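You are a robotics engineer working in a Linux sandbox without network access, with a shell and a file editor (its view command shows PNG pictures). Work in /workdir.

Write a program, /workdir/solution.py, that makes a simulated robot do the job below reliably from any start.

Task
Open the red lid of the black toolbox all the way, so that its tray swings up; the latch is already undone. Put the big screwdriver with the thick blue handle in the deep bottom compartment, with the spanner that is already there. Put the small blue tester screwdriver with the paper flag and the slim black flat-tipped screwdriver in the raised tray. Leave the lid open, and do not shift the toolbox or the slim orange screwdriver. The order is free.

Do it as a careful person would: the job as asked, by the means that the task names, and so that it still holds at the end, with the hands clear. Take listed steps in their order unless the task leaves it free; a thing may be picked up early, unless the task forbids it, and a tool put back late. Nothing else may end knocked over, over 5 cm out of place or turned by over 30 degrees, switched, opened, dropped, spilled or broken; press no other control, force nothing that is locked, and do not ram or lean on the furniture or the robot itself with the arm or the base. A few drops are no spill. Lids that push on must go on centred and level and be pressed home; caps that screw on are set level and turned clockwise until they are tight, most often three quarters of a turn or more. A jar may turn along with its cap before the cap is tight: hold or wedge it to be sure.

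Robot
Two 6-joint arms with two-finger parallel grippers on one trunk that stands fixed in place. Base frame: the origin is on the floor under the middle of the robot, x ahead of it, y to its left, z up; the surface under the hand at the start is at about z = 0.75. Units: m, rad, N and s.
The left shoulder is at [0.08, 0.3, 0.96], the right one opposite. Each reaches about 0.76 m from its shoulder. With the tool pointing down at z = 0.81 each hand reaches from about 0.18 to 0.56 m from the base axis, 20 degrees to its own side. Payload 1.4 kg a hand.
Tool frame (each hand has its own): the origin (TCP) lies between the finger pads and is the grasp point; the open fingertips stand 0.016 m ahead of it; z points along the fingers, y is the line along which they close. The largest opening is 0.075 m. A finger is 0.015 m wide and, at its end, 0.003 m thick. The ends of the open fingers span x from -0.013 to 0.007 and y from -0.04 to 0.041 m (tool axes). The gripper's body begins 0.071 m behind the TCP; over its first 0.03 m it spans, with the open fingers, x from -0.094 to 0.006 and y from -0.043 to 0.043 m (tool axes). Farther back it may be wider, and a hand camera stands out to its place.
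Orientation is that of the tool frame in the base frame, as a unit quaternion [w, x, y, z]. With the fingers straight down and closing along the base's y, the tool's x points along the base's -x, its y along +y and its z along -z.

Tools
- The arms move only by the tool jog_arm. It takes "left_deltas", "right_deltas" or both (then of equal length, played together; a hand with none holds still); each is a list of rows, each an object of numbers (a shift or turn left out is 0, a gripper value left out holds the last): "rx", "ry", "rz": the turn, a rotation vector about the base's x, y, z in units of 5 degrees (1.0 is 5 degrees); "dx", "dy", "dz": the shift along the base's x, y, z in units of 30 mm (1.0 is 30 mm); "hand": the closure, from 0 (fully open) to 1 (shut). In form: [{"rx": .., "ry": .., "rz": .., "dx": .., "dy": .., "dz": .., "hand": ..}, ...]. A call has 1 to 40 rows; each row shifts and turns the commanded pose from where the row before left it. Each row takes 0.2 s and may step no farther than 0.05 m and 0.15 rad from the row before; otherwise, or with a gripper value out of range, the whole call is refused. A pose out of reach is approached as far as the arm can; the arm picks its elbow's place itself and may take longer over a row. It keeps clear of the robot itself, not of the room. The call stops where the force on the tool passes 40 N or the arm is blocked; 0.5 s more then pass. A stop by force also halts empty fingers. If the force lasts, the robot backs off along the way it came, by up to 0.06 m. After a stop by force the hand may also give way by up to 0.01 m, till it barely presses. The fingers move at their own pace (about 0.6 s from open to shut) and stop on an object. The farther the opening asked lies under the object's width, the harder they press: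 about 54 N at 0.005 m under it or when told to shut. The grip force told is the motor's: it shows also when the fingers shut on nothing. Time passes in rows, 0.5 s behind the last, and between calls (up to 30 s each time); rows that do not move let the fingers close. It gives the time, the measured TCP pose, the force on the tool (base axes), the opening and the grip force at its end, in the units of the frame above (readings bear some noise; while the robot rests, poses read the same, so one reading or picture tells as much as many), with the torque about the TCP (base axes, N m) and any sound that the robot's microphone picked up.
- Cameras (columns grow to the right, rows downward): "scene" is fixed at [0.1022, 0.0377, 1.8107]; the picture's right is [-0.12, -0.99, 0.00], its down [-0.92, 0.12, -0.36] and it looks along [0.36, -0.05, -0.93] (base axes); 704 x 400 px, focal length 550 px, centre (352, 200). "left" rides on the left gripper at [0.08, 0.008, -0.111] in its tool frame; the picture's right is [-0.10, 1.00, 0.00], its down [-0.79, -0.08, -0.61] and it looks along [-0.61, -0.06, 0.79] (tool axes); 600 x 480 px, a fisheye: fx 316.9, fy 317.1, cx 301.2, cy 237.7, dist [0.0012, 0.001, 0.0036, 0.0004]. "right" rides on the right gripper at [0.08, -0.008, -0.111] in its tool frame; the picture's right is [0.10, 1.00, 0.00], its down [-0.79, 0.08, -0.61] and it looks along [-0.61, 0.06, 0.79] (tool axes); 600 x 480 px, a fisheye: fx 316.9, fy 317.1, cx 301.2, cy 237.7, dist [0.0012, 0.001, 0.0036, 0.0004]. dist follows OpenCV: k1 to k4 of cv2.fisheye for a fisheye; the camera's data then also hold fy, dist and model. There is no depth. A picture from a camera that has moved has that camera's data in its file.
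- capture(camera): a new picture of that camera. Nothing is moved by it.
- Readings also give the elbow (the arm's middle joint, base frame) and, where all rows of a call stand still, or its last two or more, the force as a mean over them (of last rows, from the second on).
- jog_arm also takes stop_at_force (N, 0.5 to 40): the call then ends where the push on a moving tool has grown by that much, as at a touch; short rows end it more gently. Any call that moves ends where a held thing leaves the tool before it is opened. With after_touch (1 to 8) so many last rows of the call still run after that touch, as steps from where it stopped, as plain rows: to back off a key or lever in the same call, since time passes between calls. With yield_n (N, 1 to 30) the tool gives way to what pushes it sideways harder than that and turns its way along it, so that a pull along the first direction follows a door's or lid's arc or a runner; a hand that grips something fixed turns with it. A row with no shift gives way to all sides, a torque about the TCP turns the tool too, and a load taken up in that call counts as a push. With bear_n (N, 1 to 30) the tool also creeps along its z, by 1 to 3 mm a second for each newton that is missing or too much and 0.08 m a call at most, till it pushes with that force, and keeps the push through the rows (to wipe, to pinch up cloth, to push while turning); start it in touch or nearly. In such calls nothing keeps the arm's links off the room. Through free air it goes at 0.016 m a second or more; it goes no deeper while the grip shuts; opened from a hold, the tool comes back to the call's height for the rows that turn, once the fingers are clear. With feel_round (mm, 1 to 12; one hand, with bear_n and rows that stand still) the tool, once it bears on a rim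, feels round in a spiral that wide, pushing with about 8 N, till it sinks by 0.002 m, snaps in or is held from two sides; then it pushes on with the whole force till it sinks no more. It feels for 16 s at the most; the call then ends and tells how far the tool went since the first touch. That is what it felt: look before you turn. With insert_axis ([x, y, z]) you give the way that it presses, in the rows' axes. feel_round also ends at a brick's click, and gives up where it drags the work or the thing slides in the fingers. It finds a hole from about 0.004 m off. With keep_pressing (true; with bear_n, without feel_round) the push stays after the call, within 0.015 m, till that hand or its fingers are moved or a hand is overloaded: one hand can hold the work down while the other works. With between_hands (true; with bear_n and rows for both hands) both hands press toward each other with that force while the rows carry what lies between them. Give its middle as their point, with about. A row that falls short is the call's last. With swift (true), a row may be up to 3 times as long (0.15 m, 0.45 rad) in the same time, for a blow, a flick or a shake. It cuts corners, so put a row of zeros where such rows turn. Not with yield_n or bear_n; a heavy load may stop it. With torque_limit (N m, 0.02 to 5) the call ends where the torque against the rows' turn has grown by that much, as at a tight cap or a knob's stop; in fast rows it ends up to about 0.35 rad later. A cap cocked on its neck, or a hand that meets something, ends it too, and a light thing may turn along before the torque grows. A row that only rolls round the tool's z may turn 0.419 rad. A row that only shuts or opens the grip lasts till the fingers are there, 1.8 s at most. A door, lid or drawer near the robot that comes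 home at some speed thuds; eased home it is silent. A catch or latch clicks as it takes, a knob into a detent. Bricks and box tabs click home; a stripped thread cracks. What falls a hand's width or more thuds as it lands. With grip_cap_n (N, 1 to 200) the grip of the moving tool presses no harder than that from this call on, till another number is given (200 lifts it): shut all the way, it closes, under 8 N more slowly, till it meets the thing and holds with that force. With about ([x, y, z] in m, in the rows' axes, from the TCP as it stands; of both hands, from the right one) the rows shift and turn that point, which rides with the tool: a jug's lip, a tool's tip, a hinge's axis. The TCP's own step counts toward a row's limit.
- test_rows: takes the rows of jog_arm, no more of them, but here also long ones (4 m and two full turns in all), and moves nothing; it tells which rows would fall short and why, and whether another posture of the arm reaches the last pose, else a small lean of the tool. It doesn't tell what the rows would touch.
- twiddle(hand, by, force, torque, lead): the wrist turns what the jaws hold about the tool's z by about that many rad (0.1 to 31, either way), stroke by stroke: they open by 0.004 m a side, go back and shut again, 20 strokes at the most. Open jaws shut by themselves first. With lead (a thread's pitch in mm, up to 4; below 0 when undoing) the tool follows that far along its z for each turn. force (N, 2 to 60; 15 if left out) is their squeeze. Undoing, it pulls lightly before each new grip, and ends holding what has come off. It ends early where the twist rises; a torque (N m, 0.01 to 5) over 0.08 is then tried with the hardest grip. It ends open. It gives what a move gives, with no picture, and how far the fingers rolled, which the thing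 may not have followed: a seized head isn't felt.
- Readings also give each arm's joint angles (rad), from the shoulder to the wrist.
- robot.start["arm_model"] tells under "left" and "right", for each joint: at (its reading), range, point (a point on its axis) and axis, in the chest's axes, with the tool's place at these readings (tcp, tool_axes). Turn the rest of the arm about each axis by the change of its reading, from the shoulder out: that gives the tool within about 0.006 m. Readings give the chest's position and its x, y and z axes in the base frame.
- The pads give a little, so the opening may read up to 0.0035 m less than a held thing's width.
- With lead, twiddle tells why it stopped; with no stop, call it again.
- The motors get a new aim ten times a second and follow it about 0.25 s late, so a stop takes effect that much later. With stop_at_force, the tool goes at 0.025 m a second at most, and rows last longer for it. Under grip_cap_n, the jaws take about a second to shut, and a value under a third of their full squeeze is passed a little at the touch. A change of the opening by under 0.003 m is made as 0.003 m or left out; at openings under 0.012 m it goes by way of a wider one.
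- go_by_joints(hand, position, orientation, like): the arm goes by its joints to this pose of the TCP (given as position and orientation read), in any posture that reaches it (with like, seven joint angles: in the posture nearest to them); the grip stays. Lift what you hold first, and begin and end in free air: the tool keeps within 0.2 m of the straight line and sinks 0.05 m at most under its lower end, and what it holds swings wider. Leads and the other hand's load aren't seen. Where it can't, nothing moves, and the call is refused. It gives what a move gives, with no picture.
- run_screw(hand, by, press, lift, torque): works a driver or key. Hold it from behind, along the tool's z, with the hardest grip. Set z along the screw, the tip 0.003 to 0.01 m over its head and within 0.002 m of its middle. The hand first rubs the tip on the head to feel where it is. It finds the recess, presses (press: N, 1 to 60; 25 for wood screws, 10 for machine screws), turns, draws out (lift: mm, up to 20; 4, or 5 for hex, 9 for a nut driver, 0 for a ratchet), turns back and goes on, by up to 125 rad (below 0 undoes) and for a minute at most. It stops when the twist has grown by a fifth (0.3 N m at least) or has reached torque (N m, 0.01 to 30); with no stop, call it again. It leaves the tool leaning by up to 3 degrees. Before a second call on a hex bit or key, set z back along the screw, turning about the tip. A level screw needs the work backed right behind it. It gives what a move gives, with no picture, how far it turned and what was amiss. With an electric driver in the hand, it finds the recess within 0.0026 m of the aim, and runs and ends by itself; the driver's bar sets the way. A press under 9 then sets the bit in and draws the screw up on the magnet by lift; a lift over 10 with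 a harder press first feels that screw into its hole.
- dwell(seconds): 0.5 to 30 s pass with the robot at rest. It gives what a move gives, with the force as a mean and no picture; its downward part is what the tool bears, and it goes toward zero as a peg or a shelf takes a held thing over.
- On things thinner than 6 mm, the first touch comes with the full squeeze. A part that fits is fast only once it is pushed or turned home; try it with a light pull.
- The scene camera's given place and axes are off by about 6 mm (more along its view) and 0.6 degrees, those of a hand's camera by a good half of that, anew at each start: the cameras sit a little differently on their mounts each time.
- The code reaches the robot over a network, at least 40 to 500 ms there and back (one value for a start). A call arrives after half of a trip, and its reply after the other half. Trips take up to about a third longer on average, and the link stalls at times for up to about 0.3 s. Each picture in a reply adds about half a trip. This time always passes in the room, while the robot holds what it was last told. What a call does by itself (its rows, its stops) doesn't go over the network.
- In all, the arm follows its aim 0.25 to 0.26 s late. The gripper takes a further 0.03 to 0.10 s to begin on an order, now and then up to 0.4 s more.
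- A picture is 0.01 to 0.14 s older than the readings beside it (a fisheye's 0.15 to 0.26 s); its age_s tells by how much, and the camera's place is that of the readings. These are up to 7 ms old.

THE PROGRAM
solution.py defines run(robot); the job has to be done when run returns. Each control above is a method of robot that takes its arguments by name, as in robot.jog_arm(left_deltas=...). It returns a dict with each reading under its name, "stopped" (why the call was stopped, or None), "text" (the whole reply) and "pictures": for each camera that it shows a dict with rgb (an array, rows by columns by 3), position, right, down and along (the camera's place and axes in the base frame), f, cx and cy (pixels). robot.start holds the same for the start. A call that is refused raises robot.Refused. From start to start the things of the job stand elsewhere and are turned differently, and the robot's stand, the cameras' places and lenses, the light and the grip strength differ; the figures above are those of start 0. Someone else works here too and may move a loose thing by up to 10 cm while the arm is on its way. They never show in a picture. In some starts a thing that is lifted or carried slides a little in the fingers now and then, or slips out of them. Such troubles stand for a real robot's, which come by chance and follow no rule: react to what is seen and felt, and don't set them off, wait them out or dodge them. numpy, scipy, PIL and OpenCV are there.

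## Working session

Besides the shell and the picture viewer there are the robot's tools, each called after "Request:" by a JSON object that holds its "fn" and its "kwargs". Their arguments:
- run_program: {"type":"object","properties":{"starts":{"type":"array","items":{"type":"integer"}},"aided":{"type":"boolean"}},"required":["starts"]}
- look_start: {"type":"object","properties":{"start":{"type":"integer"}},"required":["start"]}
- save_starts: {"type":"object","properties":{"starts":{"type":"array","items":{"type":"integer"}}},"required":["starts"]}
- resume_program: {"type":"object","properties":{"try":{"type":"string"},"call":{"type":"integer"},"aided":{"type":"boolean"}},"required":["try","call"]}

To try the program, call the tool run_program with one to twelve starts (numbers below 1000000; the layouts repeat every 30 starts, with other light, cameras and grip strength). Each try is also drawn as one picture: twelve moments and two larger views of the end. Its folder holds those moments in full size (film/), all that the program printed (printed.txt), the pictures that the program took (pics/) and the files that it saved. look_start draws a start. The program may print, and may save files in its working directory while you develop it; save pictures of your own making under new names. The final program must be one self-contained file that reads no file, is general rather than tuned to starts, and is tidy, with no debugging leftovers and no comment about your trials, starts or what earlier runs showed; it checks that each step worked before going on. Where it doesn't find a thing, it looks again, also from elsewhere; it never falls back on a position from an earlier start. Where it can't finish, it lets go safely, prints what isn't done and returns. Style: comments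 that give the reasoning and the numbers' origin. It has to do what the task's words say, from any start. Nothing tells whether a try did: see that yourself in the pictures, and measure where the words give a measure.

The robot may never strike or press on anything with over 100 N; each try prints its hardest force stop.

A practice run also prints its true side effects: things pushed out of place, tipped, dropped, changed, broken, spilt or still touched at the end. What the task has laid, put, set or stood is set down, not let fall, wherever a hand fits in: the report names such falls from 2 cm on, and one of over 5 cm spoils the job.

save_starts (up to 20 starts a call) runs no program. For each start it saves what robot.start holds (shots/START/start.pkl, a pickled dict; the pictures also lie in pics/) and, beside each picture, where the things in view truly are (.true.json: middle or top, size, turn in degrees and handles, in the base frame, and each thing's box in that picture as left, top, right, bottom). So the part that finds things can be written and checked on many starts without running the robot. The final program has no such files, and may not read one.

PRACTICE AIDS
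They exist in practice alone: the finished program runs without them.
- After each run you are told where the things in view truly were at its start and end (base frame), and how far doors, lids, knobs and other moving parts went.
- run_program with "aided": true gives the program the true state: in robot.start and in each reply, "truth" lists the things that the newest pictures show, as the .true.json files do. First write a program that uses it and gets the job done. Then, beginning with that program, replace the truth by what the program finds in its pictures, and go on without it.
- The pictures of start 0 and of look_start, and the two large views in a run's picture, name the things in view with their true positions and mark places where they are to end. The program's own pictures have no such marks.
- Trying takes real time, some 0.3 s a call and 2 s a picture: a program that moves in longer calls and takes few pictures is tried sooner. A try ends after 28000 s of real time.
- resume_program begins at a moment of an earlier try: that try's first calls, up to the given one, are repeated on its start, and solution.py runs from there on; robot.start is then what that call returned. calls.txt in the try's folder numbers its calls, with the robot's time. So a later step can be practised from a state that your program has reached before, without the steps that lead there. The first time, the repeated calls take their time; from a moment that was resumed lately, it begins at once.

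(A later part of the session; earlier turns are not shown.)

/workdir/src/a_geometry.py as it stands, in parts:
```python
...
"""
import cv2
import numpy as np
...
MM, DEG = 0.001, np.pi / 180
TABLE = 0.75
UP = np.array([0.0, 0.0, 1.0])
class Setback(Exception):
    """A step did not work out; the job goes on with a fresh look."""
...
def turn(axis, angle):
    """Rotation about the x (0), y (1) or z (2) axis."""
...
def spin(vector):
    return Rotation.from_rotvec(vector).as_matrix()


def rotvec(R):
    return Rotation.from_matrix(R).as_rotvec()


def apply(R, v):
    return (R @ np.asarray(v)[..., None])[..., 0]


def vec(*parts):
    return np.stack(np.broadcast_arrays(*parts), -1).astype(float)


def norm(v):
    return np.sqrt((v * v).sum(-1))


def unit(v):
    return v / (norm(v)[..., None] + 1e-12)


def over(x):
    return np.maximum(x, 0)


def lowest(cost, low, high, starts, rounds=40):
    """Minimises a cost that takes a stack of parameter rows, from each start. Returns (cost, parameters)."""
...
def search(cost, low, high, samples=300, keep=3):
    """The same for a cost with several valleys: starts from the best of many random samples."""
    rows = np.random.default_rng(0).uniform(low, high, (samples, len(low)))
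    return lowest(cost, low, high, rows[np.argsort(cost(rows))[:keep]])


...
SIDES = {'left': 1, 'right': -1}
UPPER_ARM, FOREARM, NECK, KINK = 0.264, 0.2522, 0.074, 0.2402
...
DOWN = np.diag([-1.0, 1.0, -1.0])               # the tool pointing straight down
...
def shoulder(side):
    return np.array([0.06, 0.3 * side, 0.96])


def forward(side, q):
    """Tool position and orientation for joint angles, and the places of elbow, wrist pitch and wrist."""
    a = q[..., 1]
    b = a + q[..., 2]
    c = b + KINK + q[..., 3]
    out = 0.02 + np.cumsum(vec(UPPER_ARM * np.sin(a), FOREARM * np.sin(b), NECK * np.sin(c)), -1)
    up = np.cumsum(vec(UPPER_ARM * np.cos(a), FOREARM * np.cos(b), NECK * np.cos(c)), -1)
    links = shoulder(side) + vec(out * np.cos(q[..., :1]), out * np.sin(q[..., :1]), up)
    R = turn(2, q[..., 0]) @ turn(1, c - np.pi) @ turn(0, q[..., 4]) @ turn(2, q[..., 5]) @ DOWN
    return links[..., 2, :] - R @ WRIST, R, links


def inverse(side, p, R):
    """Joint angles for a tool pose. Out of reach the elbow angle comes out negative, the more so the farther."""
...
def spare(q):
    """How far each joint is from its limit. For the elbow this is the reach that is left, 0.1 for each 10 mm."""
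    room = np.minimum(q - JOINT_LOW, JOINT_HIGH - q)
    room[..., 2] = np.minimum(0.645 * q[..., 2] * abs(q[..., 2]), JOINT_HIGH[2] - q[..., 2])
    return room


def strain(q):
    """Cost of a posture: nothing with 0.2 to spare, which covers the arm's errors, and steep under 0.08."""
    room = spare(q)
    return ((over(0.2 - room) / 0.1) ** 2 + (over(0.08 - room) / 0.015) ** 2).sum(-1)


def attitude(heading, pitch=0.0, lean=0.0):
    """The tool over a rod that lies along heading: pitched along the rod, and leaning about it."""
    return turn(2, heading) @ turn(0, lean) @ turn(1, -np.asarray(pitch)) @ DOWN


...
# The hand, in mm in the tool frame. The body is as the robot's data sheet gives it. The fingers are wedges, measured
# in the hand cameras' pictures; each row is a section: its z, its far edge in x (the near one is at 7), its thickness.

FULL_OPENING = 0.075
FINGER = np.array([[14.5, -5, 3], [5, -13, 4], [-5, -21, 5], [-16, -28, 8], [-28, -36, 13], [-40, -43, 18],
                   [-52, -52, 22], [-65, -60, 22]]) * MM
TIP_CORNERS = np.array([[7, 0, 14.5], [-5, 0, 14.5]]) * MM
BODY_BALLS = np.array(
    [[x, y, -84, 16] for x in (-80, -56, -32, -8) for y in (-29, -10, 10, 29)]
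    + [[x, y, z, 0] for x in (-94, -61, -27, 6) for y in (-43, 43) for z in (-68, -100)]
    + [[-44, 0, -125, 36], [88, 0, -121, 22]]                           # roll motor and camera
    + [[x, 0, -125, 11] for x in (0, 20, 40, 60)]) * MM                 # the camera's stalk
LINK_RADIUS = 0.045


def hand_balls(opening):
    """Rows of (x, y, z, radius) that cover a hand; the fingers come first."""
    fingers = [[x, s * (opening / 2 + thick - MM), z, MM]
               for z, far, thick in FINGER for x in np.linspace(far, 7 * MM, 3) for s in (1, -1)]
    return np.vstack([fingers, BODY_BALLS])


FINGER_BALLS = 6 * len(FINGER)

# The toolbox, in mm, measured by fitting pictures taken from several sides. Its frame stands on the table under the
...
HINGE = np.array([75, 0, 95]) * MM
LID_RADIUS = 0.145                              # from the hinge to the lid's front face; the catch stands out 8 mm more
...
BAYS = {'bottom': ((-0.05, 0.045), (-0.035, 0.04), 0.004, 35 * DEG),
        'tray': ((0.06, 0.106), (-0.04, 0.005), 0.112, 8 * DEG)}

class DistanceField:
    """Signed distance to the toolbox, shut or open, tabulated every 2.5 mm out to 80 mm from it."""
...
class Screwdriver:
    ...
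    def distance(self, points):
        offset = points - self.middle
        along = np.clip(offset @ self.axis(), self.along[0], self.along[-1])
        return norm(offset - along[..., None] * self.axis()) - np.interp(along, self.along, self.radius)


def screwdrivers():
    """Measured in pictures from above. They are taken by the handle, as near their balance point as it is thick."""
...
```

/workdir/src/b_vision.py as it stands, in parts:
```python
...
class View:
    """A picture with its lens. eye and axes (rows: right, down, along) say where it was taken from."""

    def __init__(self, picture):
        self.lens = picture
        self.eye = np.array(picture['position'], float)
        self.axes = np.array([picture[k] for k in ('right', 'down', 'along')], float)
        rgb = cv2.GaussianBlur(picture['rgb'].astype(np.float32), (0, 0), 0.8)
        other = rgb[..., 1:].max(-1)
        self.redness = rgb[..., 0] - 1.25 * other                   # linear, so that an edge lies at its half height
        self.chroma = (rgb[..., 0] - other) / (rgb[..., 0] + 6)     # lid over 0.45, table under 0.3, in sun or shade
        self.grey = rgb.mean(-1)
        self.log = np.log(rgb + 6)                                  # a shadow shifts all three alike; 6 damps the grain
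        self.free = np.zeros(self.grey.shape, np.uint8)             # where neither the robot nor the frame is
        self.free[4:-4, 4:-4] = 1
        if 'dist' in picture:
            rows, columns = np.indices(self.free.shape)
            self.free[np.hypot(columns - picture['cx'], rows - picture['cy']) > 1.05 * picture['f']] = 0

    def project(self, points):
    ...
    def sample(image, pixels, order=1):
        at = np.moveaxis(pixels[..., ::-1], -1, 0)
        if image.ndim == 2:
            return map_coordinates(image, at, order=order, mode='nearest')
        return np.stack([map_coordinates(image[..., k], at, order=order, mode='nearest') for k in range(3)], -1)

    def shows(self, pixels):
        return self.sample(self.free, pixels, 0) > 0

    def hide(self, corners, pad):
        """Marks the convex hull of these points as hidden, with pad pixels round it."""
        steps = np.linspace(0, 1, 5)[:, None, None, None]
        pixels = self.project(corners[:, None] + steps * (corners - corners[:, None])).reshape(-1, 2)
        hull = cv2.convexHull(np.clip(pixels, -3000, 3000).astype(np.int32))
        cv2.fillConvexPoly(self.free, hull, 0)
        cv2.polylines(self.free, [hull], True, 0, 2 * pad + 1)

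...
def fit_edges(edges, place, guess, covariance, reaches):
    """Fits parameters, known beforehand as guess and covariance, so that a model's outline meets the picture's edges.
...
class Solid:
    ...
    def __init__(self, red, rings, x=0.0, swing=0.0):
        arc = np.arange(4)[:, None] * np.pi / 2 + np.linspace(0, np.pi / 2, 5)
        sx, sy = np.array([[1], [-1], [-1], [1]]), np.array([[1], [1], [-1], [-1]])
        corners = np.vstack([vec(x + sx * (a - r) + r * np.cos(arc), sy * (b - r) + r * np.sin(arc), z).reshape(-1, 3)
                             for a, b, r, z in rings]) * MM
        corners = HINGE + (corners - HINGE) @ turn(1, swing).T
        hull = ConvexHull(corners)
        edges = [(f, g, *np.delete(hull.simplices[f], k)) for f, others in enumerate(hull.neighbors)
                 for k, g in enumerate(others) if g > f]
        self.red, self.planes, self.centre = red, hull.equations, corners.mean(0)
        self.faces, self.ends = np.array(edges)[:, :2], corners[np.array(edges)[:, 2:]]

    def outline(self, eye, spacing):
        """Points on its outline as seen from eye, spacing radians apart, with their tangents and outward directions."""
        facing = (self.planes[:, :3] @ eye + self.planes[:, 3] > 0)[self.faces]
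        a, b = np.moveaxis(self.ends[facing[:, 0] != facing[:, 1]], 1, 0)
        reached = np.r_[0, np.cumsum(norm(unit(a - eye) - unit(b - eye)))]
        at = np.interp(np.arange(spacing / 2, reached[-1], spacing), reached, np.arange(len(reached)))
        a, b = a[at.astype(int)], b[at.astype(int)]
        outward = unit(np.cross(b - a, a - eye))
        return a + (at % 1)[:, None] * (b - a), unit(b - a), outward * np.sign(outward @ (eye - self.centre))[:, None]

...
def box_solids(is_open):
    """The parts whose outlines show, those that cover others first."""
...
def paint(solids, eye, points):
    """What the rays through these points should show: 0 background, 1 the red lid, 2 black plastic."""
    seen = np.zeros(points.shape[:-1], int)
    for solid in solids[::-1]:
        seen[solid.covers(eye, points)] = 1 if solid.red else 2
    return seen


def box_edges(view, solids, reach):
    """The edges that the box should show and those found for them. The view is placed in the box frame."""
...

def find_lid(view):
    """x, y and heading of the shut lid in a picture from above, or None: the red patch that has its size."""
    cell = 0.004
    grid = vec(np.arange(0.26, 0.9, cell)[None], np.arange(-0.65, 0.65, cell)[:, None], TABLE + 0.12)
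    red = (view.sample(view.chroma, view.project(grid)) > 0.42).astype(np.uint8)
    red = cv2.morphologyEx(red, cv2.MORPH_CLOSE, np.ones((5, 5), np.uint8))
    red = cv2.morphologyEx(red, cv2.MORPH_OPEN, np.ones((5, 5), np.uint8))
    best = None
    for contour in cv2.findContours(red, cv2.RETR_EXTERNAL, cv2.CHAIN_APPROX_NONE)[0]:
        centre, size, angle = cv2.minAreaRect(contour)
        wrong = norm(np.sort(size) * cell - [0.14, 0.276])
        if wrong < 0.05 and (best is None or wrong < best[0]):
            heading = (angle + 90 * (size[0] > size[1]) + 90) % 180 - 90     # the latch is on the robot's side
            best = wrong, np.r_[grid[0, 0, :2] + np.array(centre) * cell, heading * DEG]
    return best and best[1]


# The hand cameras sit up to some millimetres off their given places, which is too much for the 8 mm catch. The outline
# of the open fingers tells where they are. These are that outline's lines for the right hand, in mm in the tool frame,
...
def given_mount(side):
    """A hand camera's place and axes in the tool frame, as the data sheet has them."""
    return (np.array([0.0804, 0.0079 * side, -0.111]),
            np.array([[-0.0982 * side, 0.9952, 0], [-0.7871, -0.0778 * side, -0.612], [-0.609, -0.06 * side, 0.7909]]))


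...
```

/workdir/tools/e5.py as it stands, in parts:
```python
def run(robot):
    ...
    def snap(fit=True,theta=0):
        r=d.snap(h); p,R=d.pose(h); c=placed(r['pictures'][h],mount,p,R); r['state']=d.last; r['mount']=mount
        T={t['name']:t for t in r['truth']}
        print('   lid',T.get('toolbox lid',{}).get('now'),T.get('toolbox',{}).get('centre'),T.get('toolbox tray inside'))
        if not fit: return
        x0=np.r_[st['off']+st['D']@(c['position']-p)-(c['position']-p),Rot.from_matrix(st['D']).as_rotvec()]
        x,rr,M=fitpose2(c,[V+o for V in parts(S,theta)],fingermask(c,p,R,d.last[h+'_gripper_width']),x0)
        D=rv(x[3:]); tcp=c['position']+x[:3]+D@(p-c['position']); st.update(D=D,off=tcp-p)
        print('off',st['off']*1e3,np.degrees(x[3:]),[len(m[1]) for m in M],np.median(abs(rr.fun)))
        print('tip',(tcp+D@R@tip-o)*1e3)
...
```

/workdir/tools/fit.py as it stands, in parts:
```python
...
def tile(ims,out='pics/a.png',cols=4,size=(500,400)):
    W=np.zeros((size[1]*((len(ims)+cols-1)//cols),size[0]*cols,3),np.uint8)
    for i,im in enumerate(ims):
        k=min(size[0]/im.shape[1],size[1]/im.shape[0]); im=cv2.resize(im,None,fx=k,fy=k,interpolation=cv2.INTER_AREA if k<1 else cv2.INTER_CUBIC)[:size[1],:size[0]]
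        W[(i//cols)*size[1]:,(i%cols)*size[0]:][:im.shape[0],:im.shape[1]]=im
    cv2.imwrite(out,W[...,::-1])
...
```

View /workdir/runs/008_start0/film.png

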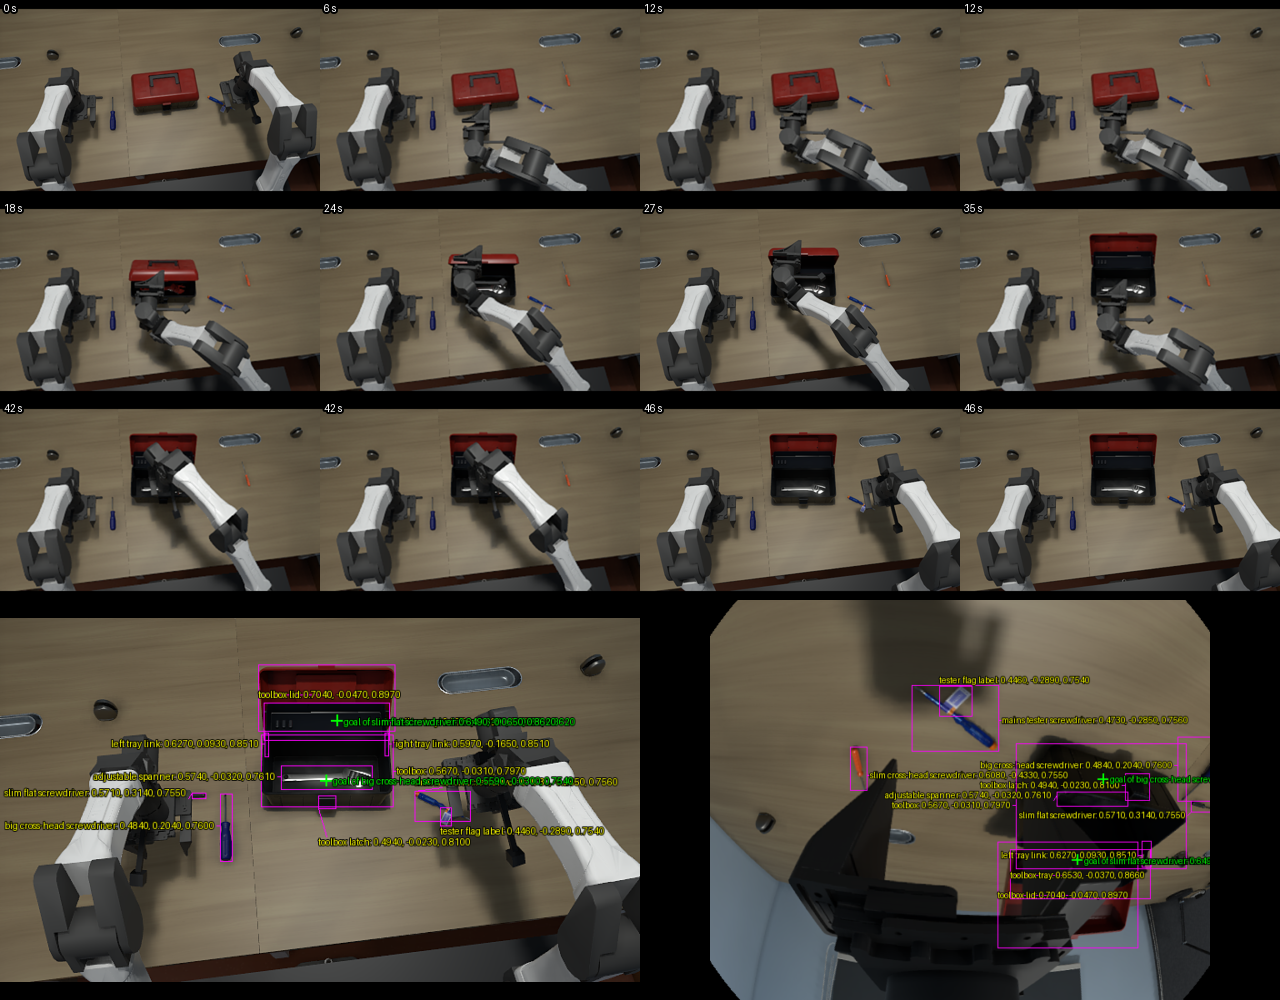

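```bash
cd /workdir; cat > src/c_robot.py <<'E'
# --------------------------------------------------------------------------------------------------------- the robot

# The joints' errors: a part that stays, and a part that changes with posture and load. Together they give the
# "some millimetres and 2 to 6 degrees" of the data sheet.
FIXED_ERROR = np.array([15, 15, 20, 30, 30, 30]) * 1e-3
LOOSE_ERROR = np.array([3, 6, 8, 8, 7, 7]) * 1e-3
FRICTION = np.array([4, 14, 9, 6, 5, 5]) * 1e-3         # by how much each joint trails its aim


class Arm:
    """One arm. Its postures are true joint angles: the readings plus the errors that World has estimated."""

    def __init__(self, world, name, slot):
        self.world, self.name, self.side = world, name, SIDES[name]
        self.fixed, self.loose = slice(slot, slot + 6), slice(slot + 6, slot + 12)
        self.mount, self.mount_support = given_mount(self.side), 0
        self.aim = self.read_pose()
        self.rising = np.ones(6, bool)                  # the way that each joint went last
        self.lag = 0.8 * np.array([-FRICTION, FRICTION])
        self.tool = self.hold = None                    # what it holds, and how
        self.knows_box = False

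    def read(self, key):
        return np.array(self.world.reply[f'{self.name}_{key}'])

    def read_pose(self):
        return self.read('position'), Rotation.from_quat(np.roll(self.read('orientation'), -1)).as_matrix()

    def reading(self):
        return inverse(self.side, *self.read_pose())

    def error(self, x=None):
        x = self.world.x if x is None else x
        return x[self.fixed] + x[self.loose]

    def posture(self):
        return self.reading() + self.error()

    def pose(self):
        return forward(self.side, self.posture())[:2]

    def joints(self, p, R):
        return inverse(self.side, p, R)

    def opening(self):
        return float(self.read('gripper_width'))

    def balls(self):
        hand = hand_balls(self.opening())
        return hand if self.tool is None else np.vstack([hand, self.tool.balls(*self.hold)])

    def strain(self, q):
        """Cost of a posture: joints near their limits, the camera near the forearm, the wrist near the trunk."""
        room = spare(q - self.error())
        p, R, links = forward(self.side, q)
        camera, forearm = p + R @ CAMERA - links[..., 0, :], links[..., 1, :] - links[..., 0, :]
        apart = norm(camera - np.clip((camera * forearm).sum(-1) / FOREARM ** 2, 0, 1)[..., None] * forearm)
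        inward = np.minimum(norm(links[..., 2, :2]), norm((p + R @ CAMERA)[..., :2]))
        return (((over(0.2 - room) / 0.1) ** 2 + (over(0.08 - room) / 0.015) ** 2).sum(-1)
                + (over(0.095 - apart) / 0.005) ** 2 + (over(0.19 - inward) / 0.01) ** 2)

    def send(self, rows):
        before = self.reading()
        self.world.reply = reply = self.world.robot.jog_arm(**{f'{self.name}_deltas': rows})
        self.world.forget(self, norm(self.reading() - before))
        if reply['stopped']:
            self.aim = self.read_pose()
            raise Setback(f'the {self.name} arm stopped: {reply["stopped"]}')

    def follow(self, postures, learn=True):
        """Goes through these postures, a row each, aiming ahead by what each joint is known to trail."""
        here, rows, moved = self.posture(), [], np.zeros(6, bool)
        for q in postures:
            moving = abs(q - here) > 0.001
            moved |= moving
            self.rising, here = np.where(moving, q > here, self.rising), np.where(moving, q, here)
            aimed = q - self.error() + self.lag[self.rising.astype(int), range(6)]
            p, R, _ = forward(self.side, aimed)
            step = np.r_[(p - self.aim[0]) / 0.03, rotvec(R @ self.aim[1].T) / (5 * DEG)]
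            parts = int(max(norm(step[:3]), norm(step[3:])) / 1.6) + 1          # a row may have 1.67 and 1.72 units
            rows += parts * [dict(zip(('dx', 'dy', 'dz', 'rx', 'ry', 'rz'), (step / parts).tolist()))]
            self.aim = p, R
        rows.append({'dz': 0.0})                        # time to come to rest, so that a picture shows this pose
        for first in range(0, len(rows), 40):
            self.send(rows[first:first + 40])
        if norm(self.aim[0] - self.read('position')) > 0.035:
            self.aim = self.read_pose()
            raise Setback(f'the {self.name} arm did not get where it was sent')
        if learn:
            trailed = np.clip(aimed - self.reading(), -3 * FRICTION - 0.01, 3 * FRICTION + 0.01)
            self.lag[self.rising[moved].astype(int), moved] = trailed[moved]

    def slide(self, p, R, pace=0.01, learn=True):
        """Goes in a straight line, at pace metres a row."""
        p0, R0 = self.pose()
        twist = rotvec(R @ R0.T)
        share = np.linspace(0, 1, int(max(norm(p - p0), 0.2 * norm(twist)) / pace) + 2)[1:, None]
        self.follow(self.joints(p0 + share * (p - p0), spin(share * twist) @ R0), learn)

    def settle(self, p, R, tolerance=0.0015):
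        """Goes there, and corrects what friction leaves. Returns how far off it still is."""
        for _ in range(5):
            if norm(self.pose()[0] - p) < tolerance and norm(rotvec(R @ self.pose()[1].T)) < 1.5 * DEG:
                break
            self.slide(p, R)
        return norm(self.pose()[0] - p)

    def set_opening(self, opening):
        self.send([{'hand': float(np.clip(1 - opening / FULL_OPENING, 0, 1))}])


class World:
    """What is known of the toolbox, the screwdrivers and the robot's own errors.

    x holds the box's x, y and heading, the scene camera's shift and turn, and each arm's joint errors. It is the state
    of a Kalman filter whose measurements are the box's edges in the pictures.
    """

    def __init__(self, robot):
        self.robot, self.reply = robot, robot.start
        self.x = np.zeros(33)
        self.covariance = np.diag(np.r_[0.03, 0.03, 0.1, 0.006, 0.006, 0.01, [0.6 * DEG] * 3,
                                        FIXED_ERROR, LOOSE_ERROR, FIXED_ERROR, LOOSE_ERROR] ** 2)
        self.arms = [Arm(self, 'left', 9), Arm(self, 'right', 21)]
        self.tools = screwdrivers()
        self.is_open = None                             # until the box has been found
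        self.fields = {state: DistanceField(state) for state in (False, True)}
        self.solids = {state: box_solids(state) for state in (False, True)}

    def from_box(self, points):
        return np.r_[self.x[:2], TABLE] + points @ turn(2, self.x[2]).T

    def to_box(self, points):
        return (points - np.r_[self.x[:2], TABLE]) @ turn(2, self.x[2])

    def forget(self, arm, distance):
        """The loose errors that were learnt in one posture fade as the arm leaves it; over 0.7 rad to a third."""
        kept = np.ones(33)
        kept[arm.loose] = np.exp(-distance / 0.7)
        self.x = self.x * kept
        self.covariance = self.covariance * np.outer(kept, kept)
        self.covariance[arm.loose, arm.loose] += np.diag((1 - kept[arm.loose] ** 2) * LOOSE_ERROR ** 2)

    def doubt_box(self, distance):
        """The box may have moved by about this much."""
        self.covariance[:3, :3] += np.diag([1, 1, 16]) * distance ** 2

    def gaps(self, arm, q, balls, ignore=None, grounded=False):
        """The room round each of these balls on the hand, and round the arm. Grounded fingers may touch the floor."""
        p, R, links = forward(arm.side, q)
        forearm = links[..., :1, :] + np.array([[0.5], [0.75]]) * (links[..., 1:2, :] - links[..., :1, :])
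        points = np.concatenate([p[..., None, :] + balls[..., :3] @ np.swapaxes(R, -1, -2), forearm, links[..., 1:, :]], -2)
        radii = np.concatenate([balls[..., 3], np.full(balls.shape[:-2] + (4,), LINK_RADIUS)], -1)
        height = points[..., 2] - TABLE
        if grounded:
            height[..., :FINGER_BALLS] = 1
        room = np.minimum(height, self.fields[self.is_open](self.to_box(points)))
        for tool in self.tools:
            if tool.middle is not None and tool is not ignore and tool is not arm.tool:
                # To brush against one that is already in the box does no harm.
                room = np.minimum(room, tool.distance(points) + 0.006 * tool.stowed)
        return room - radii

    def place(self, view, x, in_box=False):
        """Puts the view where the estimate x has its camera, in the base frame or in the box's."""
        if view.arm is None:
            view.eye, view.axes = view.given[0] + x[3:6], view.given[1] @ spin(x[6:9]).T
        else:
            p, R, _ = forward(view.arm.side, view.reading + view.arm.error(x))
            view.eye, view.axes = p + R @ view.arm.mount[0], view.arm.mount[1] @ R.T
        if in_box:
            view.eye, view.axes = (view.eye - np.r_[x[:2], TABLE]) @ turn(2, x[2]), view.axes @ turn(2, x[2])

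    def capture(self, arm=None):
        """A new picture from that arm's camera, or from the scene camera, with the robot masked out."""
        name = arm.name if arm else 'scene'
        view = View(self.robot.capture(camera=name)['pictures'][name], arm)
        self.place(view, self.x)
        for other in self.arms:
            p, R, links = forward(other.side, other.posture())
            if other is arm:
                for part in hand_parts(arm.opening()):
                    view.hide(p + part @ R.T, 4)
            elif arm is None:
                pad = int(0.06 * view.lens['f'] / norm(view.eye - links[0]))
                for part in ([shoulder(other.side), links[0]], links[:2], [*links[1:], p, p + R @ CAMERA]):
                    view.hide(np.array(part), pad)
        return view

    def fit_box(self, view, guess, is_open):
        def edges(x, reach):
            self.place(view, x, True)
            return box_edges(view, self.solids[is_open], reach)

        def pixels(x, points):
            self.place(view, x, True)
            return view.project(points)

        # The first search covers the largest errors: 5 degrees and 25 mm at 0.35 m for a hand, less for the scene.
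        reaches = (48, 30, 18, 10, 6, 4, 4) if view.arm and not view.arm.knows_box else (18, 10, 6, 4, 4)
        fit = fit_edges(edges, pixels, guess, self.covariance, reaches)
        self.place(view, self.x)
        return fit

    def look(self, arm):
        """A picture from the hand. If it shows the box as expected, the estimate is refined by it."""
        view = self.capture(arm)
        x, covariance, good, share = self.fit_box(view, self.x, self.is_open)
        view.fits = good >= 25 and share > 0.5
        if view.fits:
            self.x, self.covariance = x, covariance
            arm.knows_box |= good >= 80
            self.place(view, x)
        return view

    def look_from_above(self):
        """A scene picture, in which the box is sought afresh, both shut and open."""
        view, fits = self.capture(), []
        self.doubt_box(0.02)
        for is_open in (False, True):
            box = find_box(view, self.solids[is_open])
            if box is not None:
                fits.append((*self.fit_box(view, np.r_[box, self.x[3:]], is_open), is_open))
        if not fits or max(fit[3] for fit in fits) < 0.5:
            raise Setback('the toolbox was not recognised from above')
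        self.x, self.covariance, _, _, self.is_open = max(fits, key=lambda fit: fit[3])
        self.place(view, self.x)
        return view

    def hide_box(self, view):
        for solid in self.solids[self.is_open]:
            view.hide(self.from_box(solid.corners[::5]), 3)
E
python3 - <<'E'
import re
p='/workdir/src/a_geometry.py'; s=open(p).read()
s=s.replace('''def strain(q):
    """Cost of a posture: nothing with 0.2 to spare, which covers the arm's errors, and steep under 0.08."""
    room = spare(q)
    return ((over(0.2 - room) / 0.1) ** 2 + (over(0.08 - room) / 0.015) ** 2).sum(-1)


''','')
s=s.replace('''LINK_RADIUS = 0.045
''','''CAMERA = np.array([88, 0, -121]) * MM
LINK_RADIUS = 0.045
''')
s=s.replace('''FINGER_BALLS = 6 * len(FINGER)
''','''def hand_parts(opening):
    """Corners of the convex parts that the hand's own camera sees: the two fingers and the body."""
    fingers = [[[x, s * (opening / 2 + y), z] for z, far, thick in FINGER for x in (far, 7 * MM) for y in (0, thick)]
               for s in (1, -1)]
    body = [[x, y, z] for x in (-0.094, 0.008) for y in (-0.06, 0.06) for z in (-0.063, -0.15)]
    return [np.array(part) for part in (*fingers, body)]


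FINGER_BALLS = 6 * len(FINGER)
''')
s=s.replace('''        'tray': ((0.06, 0.106), (-0.04, 0.005), 0.112, 8 * DEG)}''','''        'tray': ((0.06, 0.106), (-0.04, 0.005), 0.112, 8 * DEG),
        'table': ((-0.22, 0.05), (-0.35, 0.35), 0.0, 180 * DEG)}''')
open(p,'w').write(s)
p='/workdir/src/b_vision.py'; s=open(p).read()
s=s.replace('''    def __init__(self, picture):
        self.lens = picture
        self.eye = np.array(picture['position'], float)
        self.axes = np.array([picture[k] for k in ('right', 'down', 'along')], float)
''','''    def __init__(self, picture, arm):
        self.lens, self.arm, self.fits = picture, arm, False
        self.reading = arm and arm.reading()
        self.given = np.array(picture['position']), np.array([picture[k] for k in ('right', 'down', 'along')])
        self.eye, self.axes = self.given
''')
s=s.replace('''self.red, self.planes, self.centre = red, hull.equations, corners.mean(0)''','''self.red, self.planes, self.corners = red, hull.equations, corners''')
s=s.replace('''outward * np.sign(outward @ (eye - self.centre))[:, None]''','''outward * np.sign(outward @ (eye - self.corners.mean(0)))[:, None]''')
a=s.index('def find_lid(view):'); b=s.index('# The hand cameras sit up')
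s=s[:a]+'''def find_box(view, solids):
    """Roughly the box's x, y and heading in a picture from above, or None: by the red patch as long as the lid."""
    cell = 0.004
    grid = vec(np.arange(0.26, 1.0, cell)[None], np.arange(-0.65, 0.65, cell)[:, None], TABLE + 0.13)
    pixels = view.project(grid)
    red = ((view.sample(view.chroma, pixels) > 0.42) & view.shows(pixels)).astype(np.uint8)
    red = cv2.morphologyEx(red, cv2.MORPH_CLOSE, np.ones((5, 5), np.uint8))
    red = cv2.morphologyEx(red, cv2.MORPH_OPEN, np.ones((5, 5), np.uint8))
    patches = [contour for contour in cv2.findContours(red, cv2.RETR_EXTERNAL, cv2.CHAIN_APPROX_NONE)[0]
               if abs(max(cv2.minAreaRect(contour)[1]) * cell - 0.285) < 0.05]
    if not patches:
        return None
    patch = max(patches, key=cv2.contourArea)
    _, size, angle = cv2.minAreaRect(patch)
    heading = ((angle + 90 * (size[0] > size[1]) + 90) % 180 - 90) * DEG       # the latch is on the robot's side
    centre = grid[cv2.drawContours(0 * red, [patch], 0, 1, -1) > 0].mean(0)
    near = centre + vec(np.arange(-0.3, 0.3, 0.006)[:, None], np.arange(-0.25, 0.25, 0.006), 0).reshape(-1, 3)
    box, R = np.r_[centre[:2], TABLE], turn(2, heading)
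    for _ in range(3):                          # shift the model until its red part lies where the patch does
        box += centre - near[paint(solids, (view.eye - box) @ R, (near - box) @ R) == 1].mean(0)
    return np.r_[box[:2], heading]


'''+s[b:]
open(p,'w').write(s)
E
cat > src/d_plan.py <<'E'
# ---------------------------------------------------------------------------------------------------------- planning
# Costs are scaled so that 1 is a mild drawback; from TOO_COSTLY on, something would touch or be out of reach.

STAND_OFF = 0.04        # a grasp is approached straight along the fingers from this far
LET_GO = 0.008          # the fingers open by this much to let go
TRAVEL_GAP = 0.03       # kept from everything on the way; covers the errors of an arm that has not yet seen the box
TOO_COSTLY = 40
GRASP_RANGE = np.array([[-35 * DEG, -30 * DEG, -0.015], [42 * DEG, 30 * DEG, 0.008]])


def crowding(gaps, wanted):
    """Cost of passing closer than wanted: 1 for 4 mm too close, and steep under 3 mm from touching."""
    return (over(wanted - gaps).max(-1) / 0.004) ** 2 + (over(np.minimum(wanted, 0.003) - gaps).max(-1) / 0.001) ** 2


def spread(tool):
    """The opening for a grasp: 10 mm to spare on either side."""
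    return tool.thickness + 0.02


def grasp_pose(tool, flip, x, lying=None):
    """The pose at which the shut fingers hold the handle, their lowest corner on what it lies on.

    x: the hand's pitch and lean, and its shift along the handle. lying: (middle, heading), if not the present ones.
    """
    middle, heading = lying or (tool.middle, tool.heading)
    pitch, lean, shift = np.moveaxis(x, -1, 0)
    R = attitude(heading + flip * np.pi, pitch, lean)
    inward = attitude(heading + flip * np.pi, 0.0, lean)[..., 2]
    tip = TIP_CORNERS[0] + np.clip(0.5 - pitch, 0, 1)[..., None] * (TIP_CORNERS[1] - TIP_CORNERS[0])
    radius = tool.thickness / 2
    depth = (radius - (radius + 0.002) * abs(np.sin(lean))) / np.cos(lean)
    depth -= 0.006 * np.sin(abs(pitch)) * over(1 - 2 * abs(pitch))      # the corner is this much lower than tip
    taken = middle + (tool.grip + shift)[..., None] * turn(2, heading)[..., 0]
    return taken + depth[..., None] * inward - apply(R, tip), R


def in_hand(tool, p, R):
    """The screwdriver's middle and axis in the tool frame, once the fingers have centred it."""
    back = np.swapaxes(R, -1, -2)
    taken, axis = apply(back, tool.middle + tool.grip * tool.axis() - p), unit(back @ tool.axis() * [1, 0, 1])
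    return taken * [1, 0, 1] - tool.grip * axis, axis


def grasp_style(tool, x):
    """Leaning lifts one fingertip off the table, which a slim handle bears badly."""
    return ((x / [0.6, 0.12 + 6 * tool.thickness, 0.01]) ** 2).sum(-1)


def grasp_cost(world, arm, tool, flip, x, lying=None):
    p, R = grasp_pose(tool, flip, x, lying)
    cost = grasp_style(tool, x)
    for back in (0, STAND_OFF):
        q = arm.joints(p - back * R[..., 2], R)
        cost = cost + arm.strain(q) + crowding(world.gaps(arm, q, hand_balls(spread(tool)), tool, True), 0.016)
    return cost


def laid(world, tool, bay, flip, x):
    """The screwdriver's middle and heading once it lies at x."""
    return (world.from_box(vec(x[..., 0], x[..., 1], BAYS[bay][2] + tool.thickness / 2)),
            world.x[2] + (0.5 + flip) * np.pi + x[..., 3])


def lay_pose(world, tool, hold, bay, flip, x):
    """x: the screwdriver's middle (x, y) in the box frame, its gap to the floor, its skew and dip, the hand's lean."""
    middle, heading = laid(world, tool, bay, flip, x)
    own_y = vec(0, np.sign(-hold[1][..., 0]), 0)
    own = np.stack(np.broadcast_arrays(hold[1], own_y, np.cross(hold[1], own_y)), -2)
    R = turn(2, heading) @ turn(1, x[..., 4]) @ turn(0, x[..., 5]) @ own
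    return middle + x[..., 2:3] * UP - apply(R, hold[0]), R


def lay_range(bay):
    (x0, x1), (y0, y1), _, skew = BAYS[bay]
    return np.array([[x0, y0, 0.003, -skew, -0.3, -70 * DEG], [x1, y1, 0.04, skew, 0.3, 70 * DEG]])


def lay_cost(world, arm, tool, hold, bay, flip, x):
    p, R = lay_pose(world, tool, hold, bay, flip, x)
    load, hand = tool.balls(*hold), hand_balls(tool.thickness + LET_GO)
    balls = np.concatenate([np.broadcast_to(hand, load.shape[:-2] + hand.shape), load], -2)
    cost = ((x[:, [2, 4, 5]] / [0.007, 0.1, 0.6]) ** 2).sum(-1)
    if bay != 'table':
        cost += (x[:, 3] / 0.5) ** 2 + ((x[:, 1] - np.mean(BAYS[bay][1])) / 0.04) ** 2
    for back in (0, 0.025):
        q = arm.joints(p - back * R[..., 2], R)
        cost += arm.strain(q) + crowding(world.gaps(arm, q, balls, tool), 0.011)
    return cost


@dataclass
class Carry:
    """A plan to take a screwdriver and lay it down. The flips turn the hand and the laid tool end for end."""
    cost: float
    arm: Arm
    grasp_flip: int
    grasp: np.ndarray
    bay: str
    lay_flip: int
    lay: np.ndarray


def plan_stowing(world, arm, tool, grasp_flip, lay_flip, reach_it=True):
    """The best grasp and place together, since the grasp decides how the hand will stand in the box."""
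    def cost(x):
        hold = in_hand(tool, *grasp_pose(tool, grasp_flip, x[:, :3]))
        taking = grasp_cost(world, arm, tool, grasp_flip, x[:, :3]) if reach_it else grasp_style(tool, x[:, :3])
        return taking + lay_cost(world, arm, tool, hold, tool.bay, lay_flip, x[:, 3:])

    total, x = search(cost, *np.hstack([GRASP_RANGE, lay_range(tool.bay)]), samples=600)
    return Carry(total, arm, grasp_flip, x[:3], tool.bay, lay_flip, x[3:])


def plan_relay(world, tool):
    """A move to a place on the table from which the best grasp for the box can be had, by either hand."""
    last = min((plan_stowing(world, arm, tool, a, b, False) for arm in world.arms for a in (0, 1) for b in (0, 1)),
               key=lambda plan: plan.cost)
    plans = []
    for arm, flip in product(world.arms, (0, 1)):
        taking, grasp = search(lambda x: grasp_cost(world, arm, tool, flip, x), *GRASP_RANGE)
        if taking < TOO_COSTLY:
            hold = in_hand(tool, *grasp_pose(tool, flip, grasp))
            passing, lay = search(lambda x: lay_cost(world, arm, tool, hold, 'table', 0, x) + grasp_cost(
                world, last.arm, tool, last.grasp_flip, last.grasp, laid(world, tool, 'table', 0, x)),
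                *lay_range('table'), samples=1500)
            plans.append(Carry(taking + passing + last.cost, arm, flip, grasp, 'table', 0, lay))
    return plans


def plan_carry(world, tool, may_relay):
    plans = [plan_stowing(world, arm, tool, a, b) for arm in world.arms for a in (0, 1) for b in (0, 1)]
    if may_relay and min(plan.cost for plan in plans) > 12:
        plans += plan_relay(world, tool)
    best = min(plans, key=lambda plan: plan.cost)
    if best.cost > TOO_COSTLY:
        raise Setback(f'no way was found to carry {tool.name}')
    return best


def view_posture(world, arm, target, distance, elevation, bearing=None):
    """A posture from which the hand's camera has target in the free half of its picture, about as asked."""
    def postures(x):
        sight = turn(2, x[:, 0]) @ turn(1, x[:, 1] - np.pi / 2) @ DOWN @ turn(2, x[:, 3])
        R = sight @ turn(1, 15 * DEG)                   # the fingers hide what lies over 30 degrees off their axis
        return arm.joints(target - x[:, 2:3] * sight[..., 2] - R @ arm.mount[0], R)

    def cost(x):
        q = postures(x)
        wishes = ((x - [bearing or 0, elevation, distance, 0]) / [2 if bearing is None else 0.4, 0.15, 0.04, 1]) ** 2
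        return wishes.sum(-1) + arm.strain(q) + crowding(world.gaps(arm, q, arm.balls()), TRAVEL_GAP + 0.015)

    total, x = search(cost, [-2, 20 * DEG, 0.2, -1.5], [2, 100 * DEG, 0.6, 1.5])
    return total, postures(x[None])[0]


# The lid's catch is 8 mm deep, and under it there are 9 mm of room above the hanging latch. The hand is held level
# with its jaws open one above the other, and the lower fingertip goes into that room. It does not slide on the lid
# until that is half open, so it has to follow the catch's own arc, or it would drag the box along. After that it
# pushes on the lid's inside; at about 85 degrees the lid tips over and settles wide open.
HOOK_WAIT, HOOK_NEAR, HOOK_IN = np.array([[-125, 0, 100], [-90, 0, 91], [-71, 0, 91]]) * MM
HOOK_ARC = HINGE + (LID_RADIUS + MM) * turn(1, np.array([2, 6, 12, 20, 30, 40, 50]) * DEG) @ [-1, 0, 0]
HOOK_PUSH = np.array([[10, 0, 207], [60, 0, 207], [125, 0, 197]]) * MM


def hook_pose(world, x, points):
    """The poses that put the lower fingertip's leading corner at these points. x: heading, pitch and roll."""
    R = (attitude(x[..., 0], x[..., 1]) @ turn(2, x[..., 2]))[..., None, :, :]
    corner = np.where(R[..., 0, :1] > 0, *TIP_CORNERS) - vec(0, np.sign(R[..., 2, 1]) * FULL_OPENING / 2, 0)
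    return world.from_box(points - apply(R, corner)), turn(2, world.x[2]) @ R


def plan_hook(world):
    def cost(arm, x):
        p, R = hook_pose(world, x, np.array([HOOK_WAIT, HOOK_IN, HOOK_ARC[-1], HOOK_PUSH[-1]]))
        q = arm.joints(p, R)
        # The lid is 35 mm deep, so the hand's body has to stay farther than that behind the pushing fingertip.
        body = world.to_box(p[:, -1:] + apply(R, BODY_BALLS[:, :3]))[..., 0] + BODY_BALLS[:, 3]
        return ((x[:, 0] / 0.25) ** 2 + ((x[:, 1] - 87 * DEG) / 0.1) ** 2 + arm.strain(q).sum(-1)
                + crowding(HOOK_PUSH[-1, 0] - body, 0.05))

    plans = [(*search(lambda x: cost(arm, x), [-0.55, 80 * DEG, roll], [0.55, 90 * DEG, roll], 50, 1), arm)
             for arm in world.arms for roll in (-np.pi / 2, np.pi / 2)]
    total, x, arm = min(plans, key=lambda plan: plan[0])
    if total > TOO_COSTLY:
        raise Setback('the lid is out of reach')
    return arm, x


def plan_route(world, arm, goal, ignore=None):
    """Postures, a row apart, from the present one to goal, and the room that is left at each."""
    ends, balls = np.array([arm.posture(), goal]), arm.balls()
    end_gaps, end_points = world.gaps(arm, ends, balls, ignore), forward(arm.side, ends)[0]
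    knots = np.r_[0, 0, 0, np.linspace(0, 1, 4), 1, 1, 1]

    def bends(count):
        """Shares of the way, closer near the ends where it is tight, and the weights of four bends at each."""
        shares = (1 - np.cos(np.linspace(0, np.pi, count))) / 2
        weights = BSpline.design_matrix(shares, knots, 3).toarray()[:, 1:-1]
        return lambda x: ends[0] + shares[:, None] * (ends[1] - ends[0]) + weights @ x.reshape(*x.shape[:-1], 4, 6)

    def faults(q):
        # The room that is asked for grows from what there is at either end.
        away = norm(forward(arm.side, q)[0][..., None, :] - end_points)
        wanted = np.minimum((end_gaps - 0.002 + 0.3 * away[..., None]).min(-2), TRAVEL_GAP)
        gaps = world.gaps(arm, q, balls, ignore)
        return gaps, wanted, over(arm.strain(q) - arm.strain(ends).max())

    def cost(x):
        gaps, wanted, strain = faults(coarse(x))
        return (crowding(gaps, wanted) + strain).mean(-1) + (x ** 2).sum(-1)

    coarse, fine, best = bends(24), bends(200), None
    for raised, folded in ((0, 0), (0.3, 0), (0.6, 0.3), (0.3, 0.7)):      # first guesses: shoulder back, elbow in
        x = np.tile([0, -raised - folded / 2, folded, raised / 2 - folded / 2, 0, 0], 4)
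        total, x = lowest(cost, np.full(24, -1.5), np.full(24, 1.5), [x], 60)
        gaps, wanted, _ = faults(fine(x))
        if (gaps > np.minimum(wanted, 0.008) - 0.006).all() and (best is None or total < best[0]):
            best = total, fine(x), gaps.min(-1)
        if best and best[0] < 1.5:
            break
    if best is None:
        raise Setback(f'no free way was found for the {arm.name} arm')
    _, q, room = best
    p, R, _ = forward(arm.side, q)
    steps = np.maximum(norm(np.diff(p, axis=0)), 0.3 * norm(rotvec(R[1:] @ np.swapaxes(R[:-1], 1, 2))))
    rows = np.r_[0, np.cumsum(steps / np.clip(0.7 * room[1:], 0.007, 0.03))]            # slow where it is tight
    chosen = np.searchsorted(rows, np.linspace(0, rows[-1], int(rows[-1]) + 2)[1:]).clip(0, len(q) - 1)
    return q[chosen], room[chosen]
E
sed -i 's/^import cv2$/from dataclasses import dataclass\nfrom itertools import product\n\nimport cv2/' src/a_geometry.py
```

```text
(no output)
```

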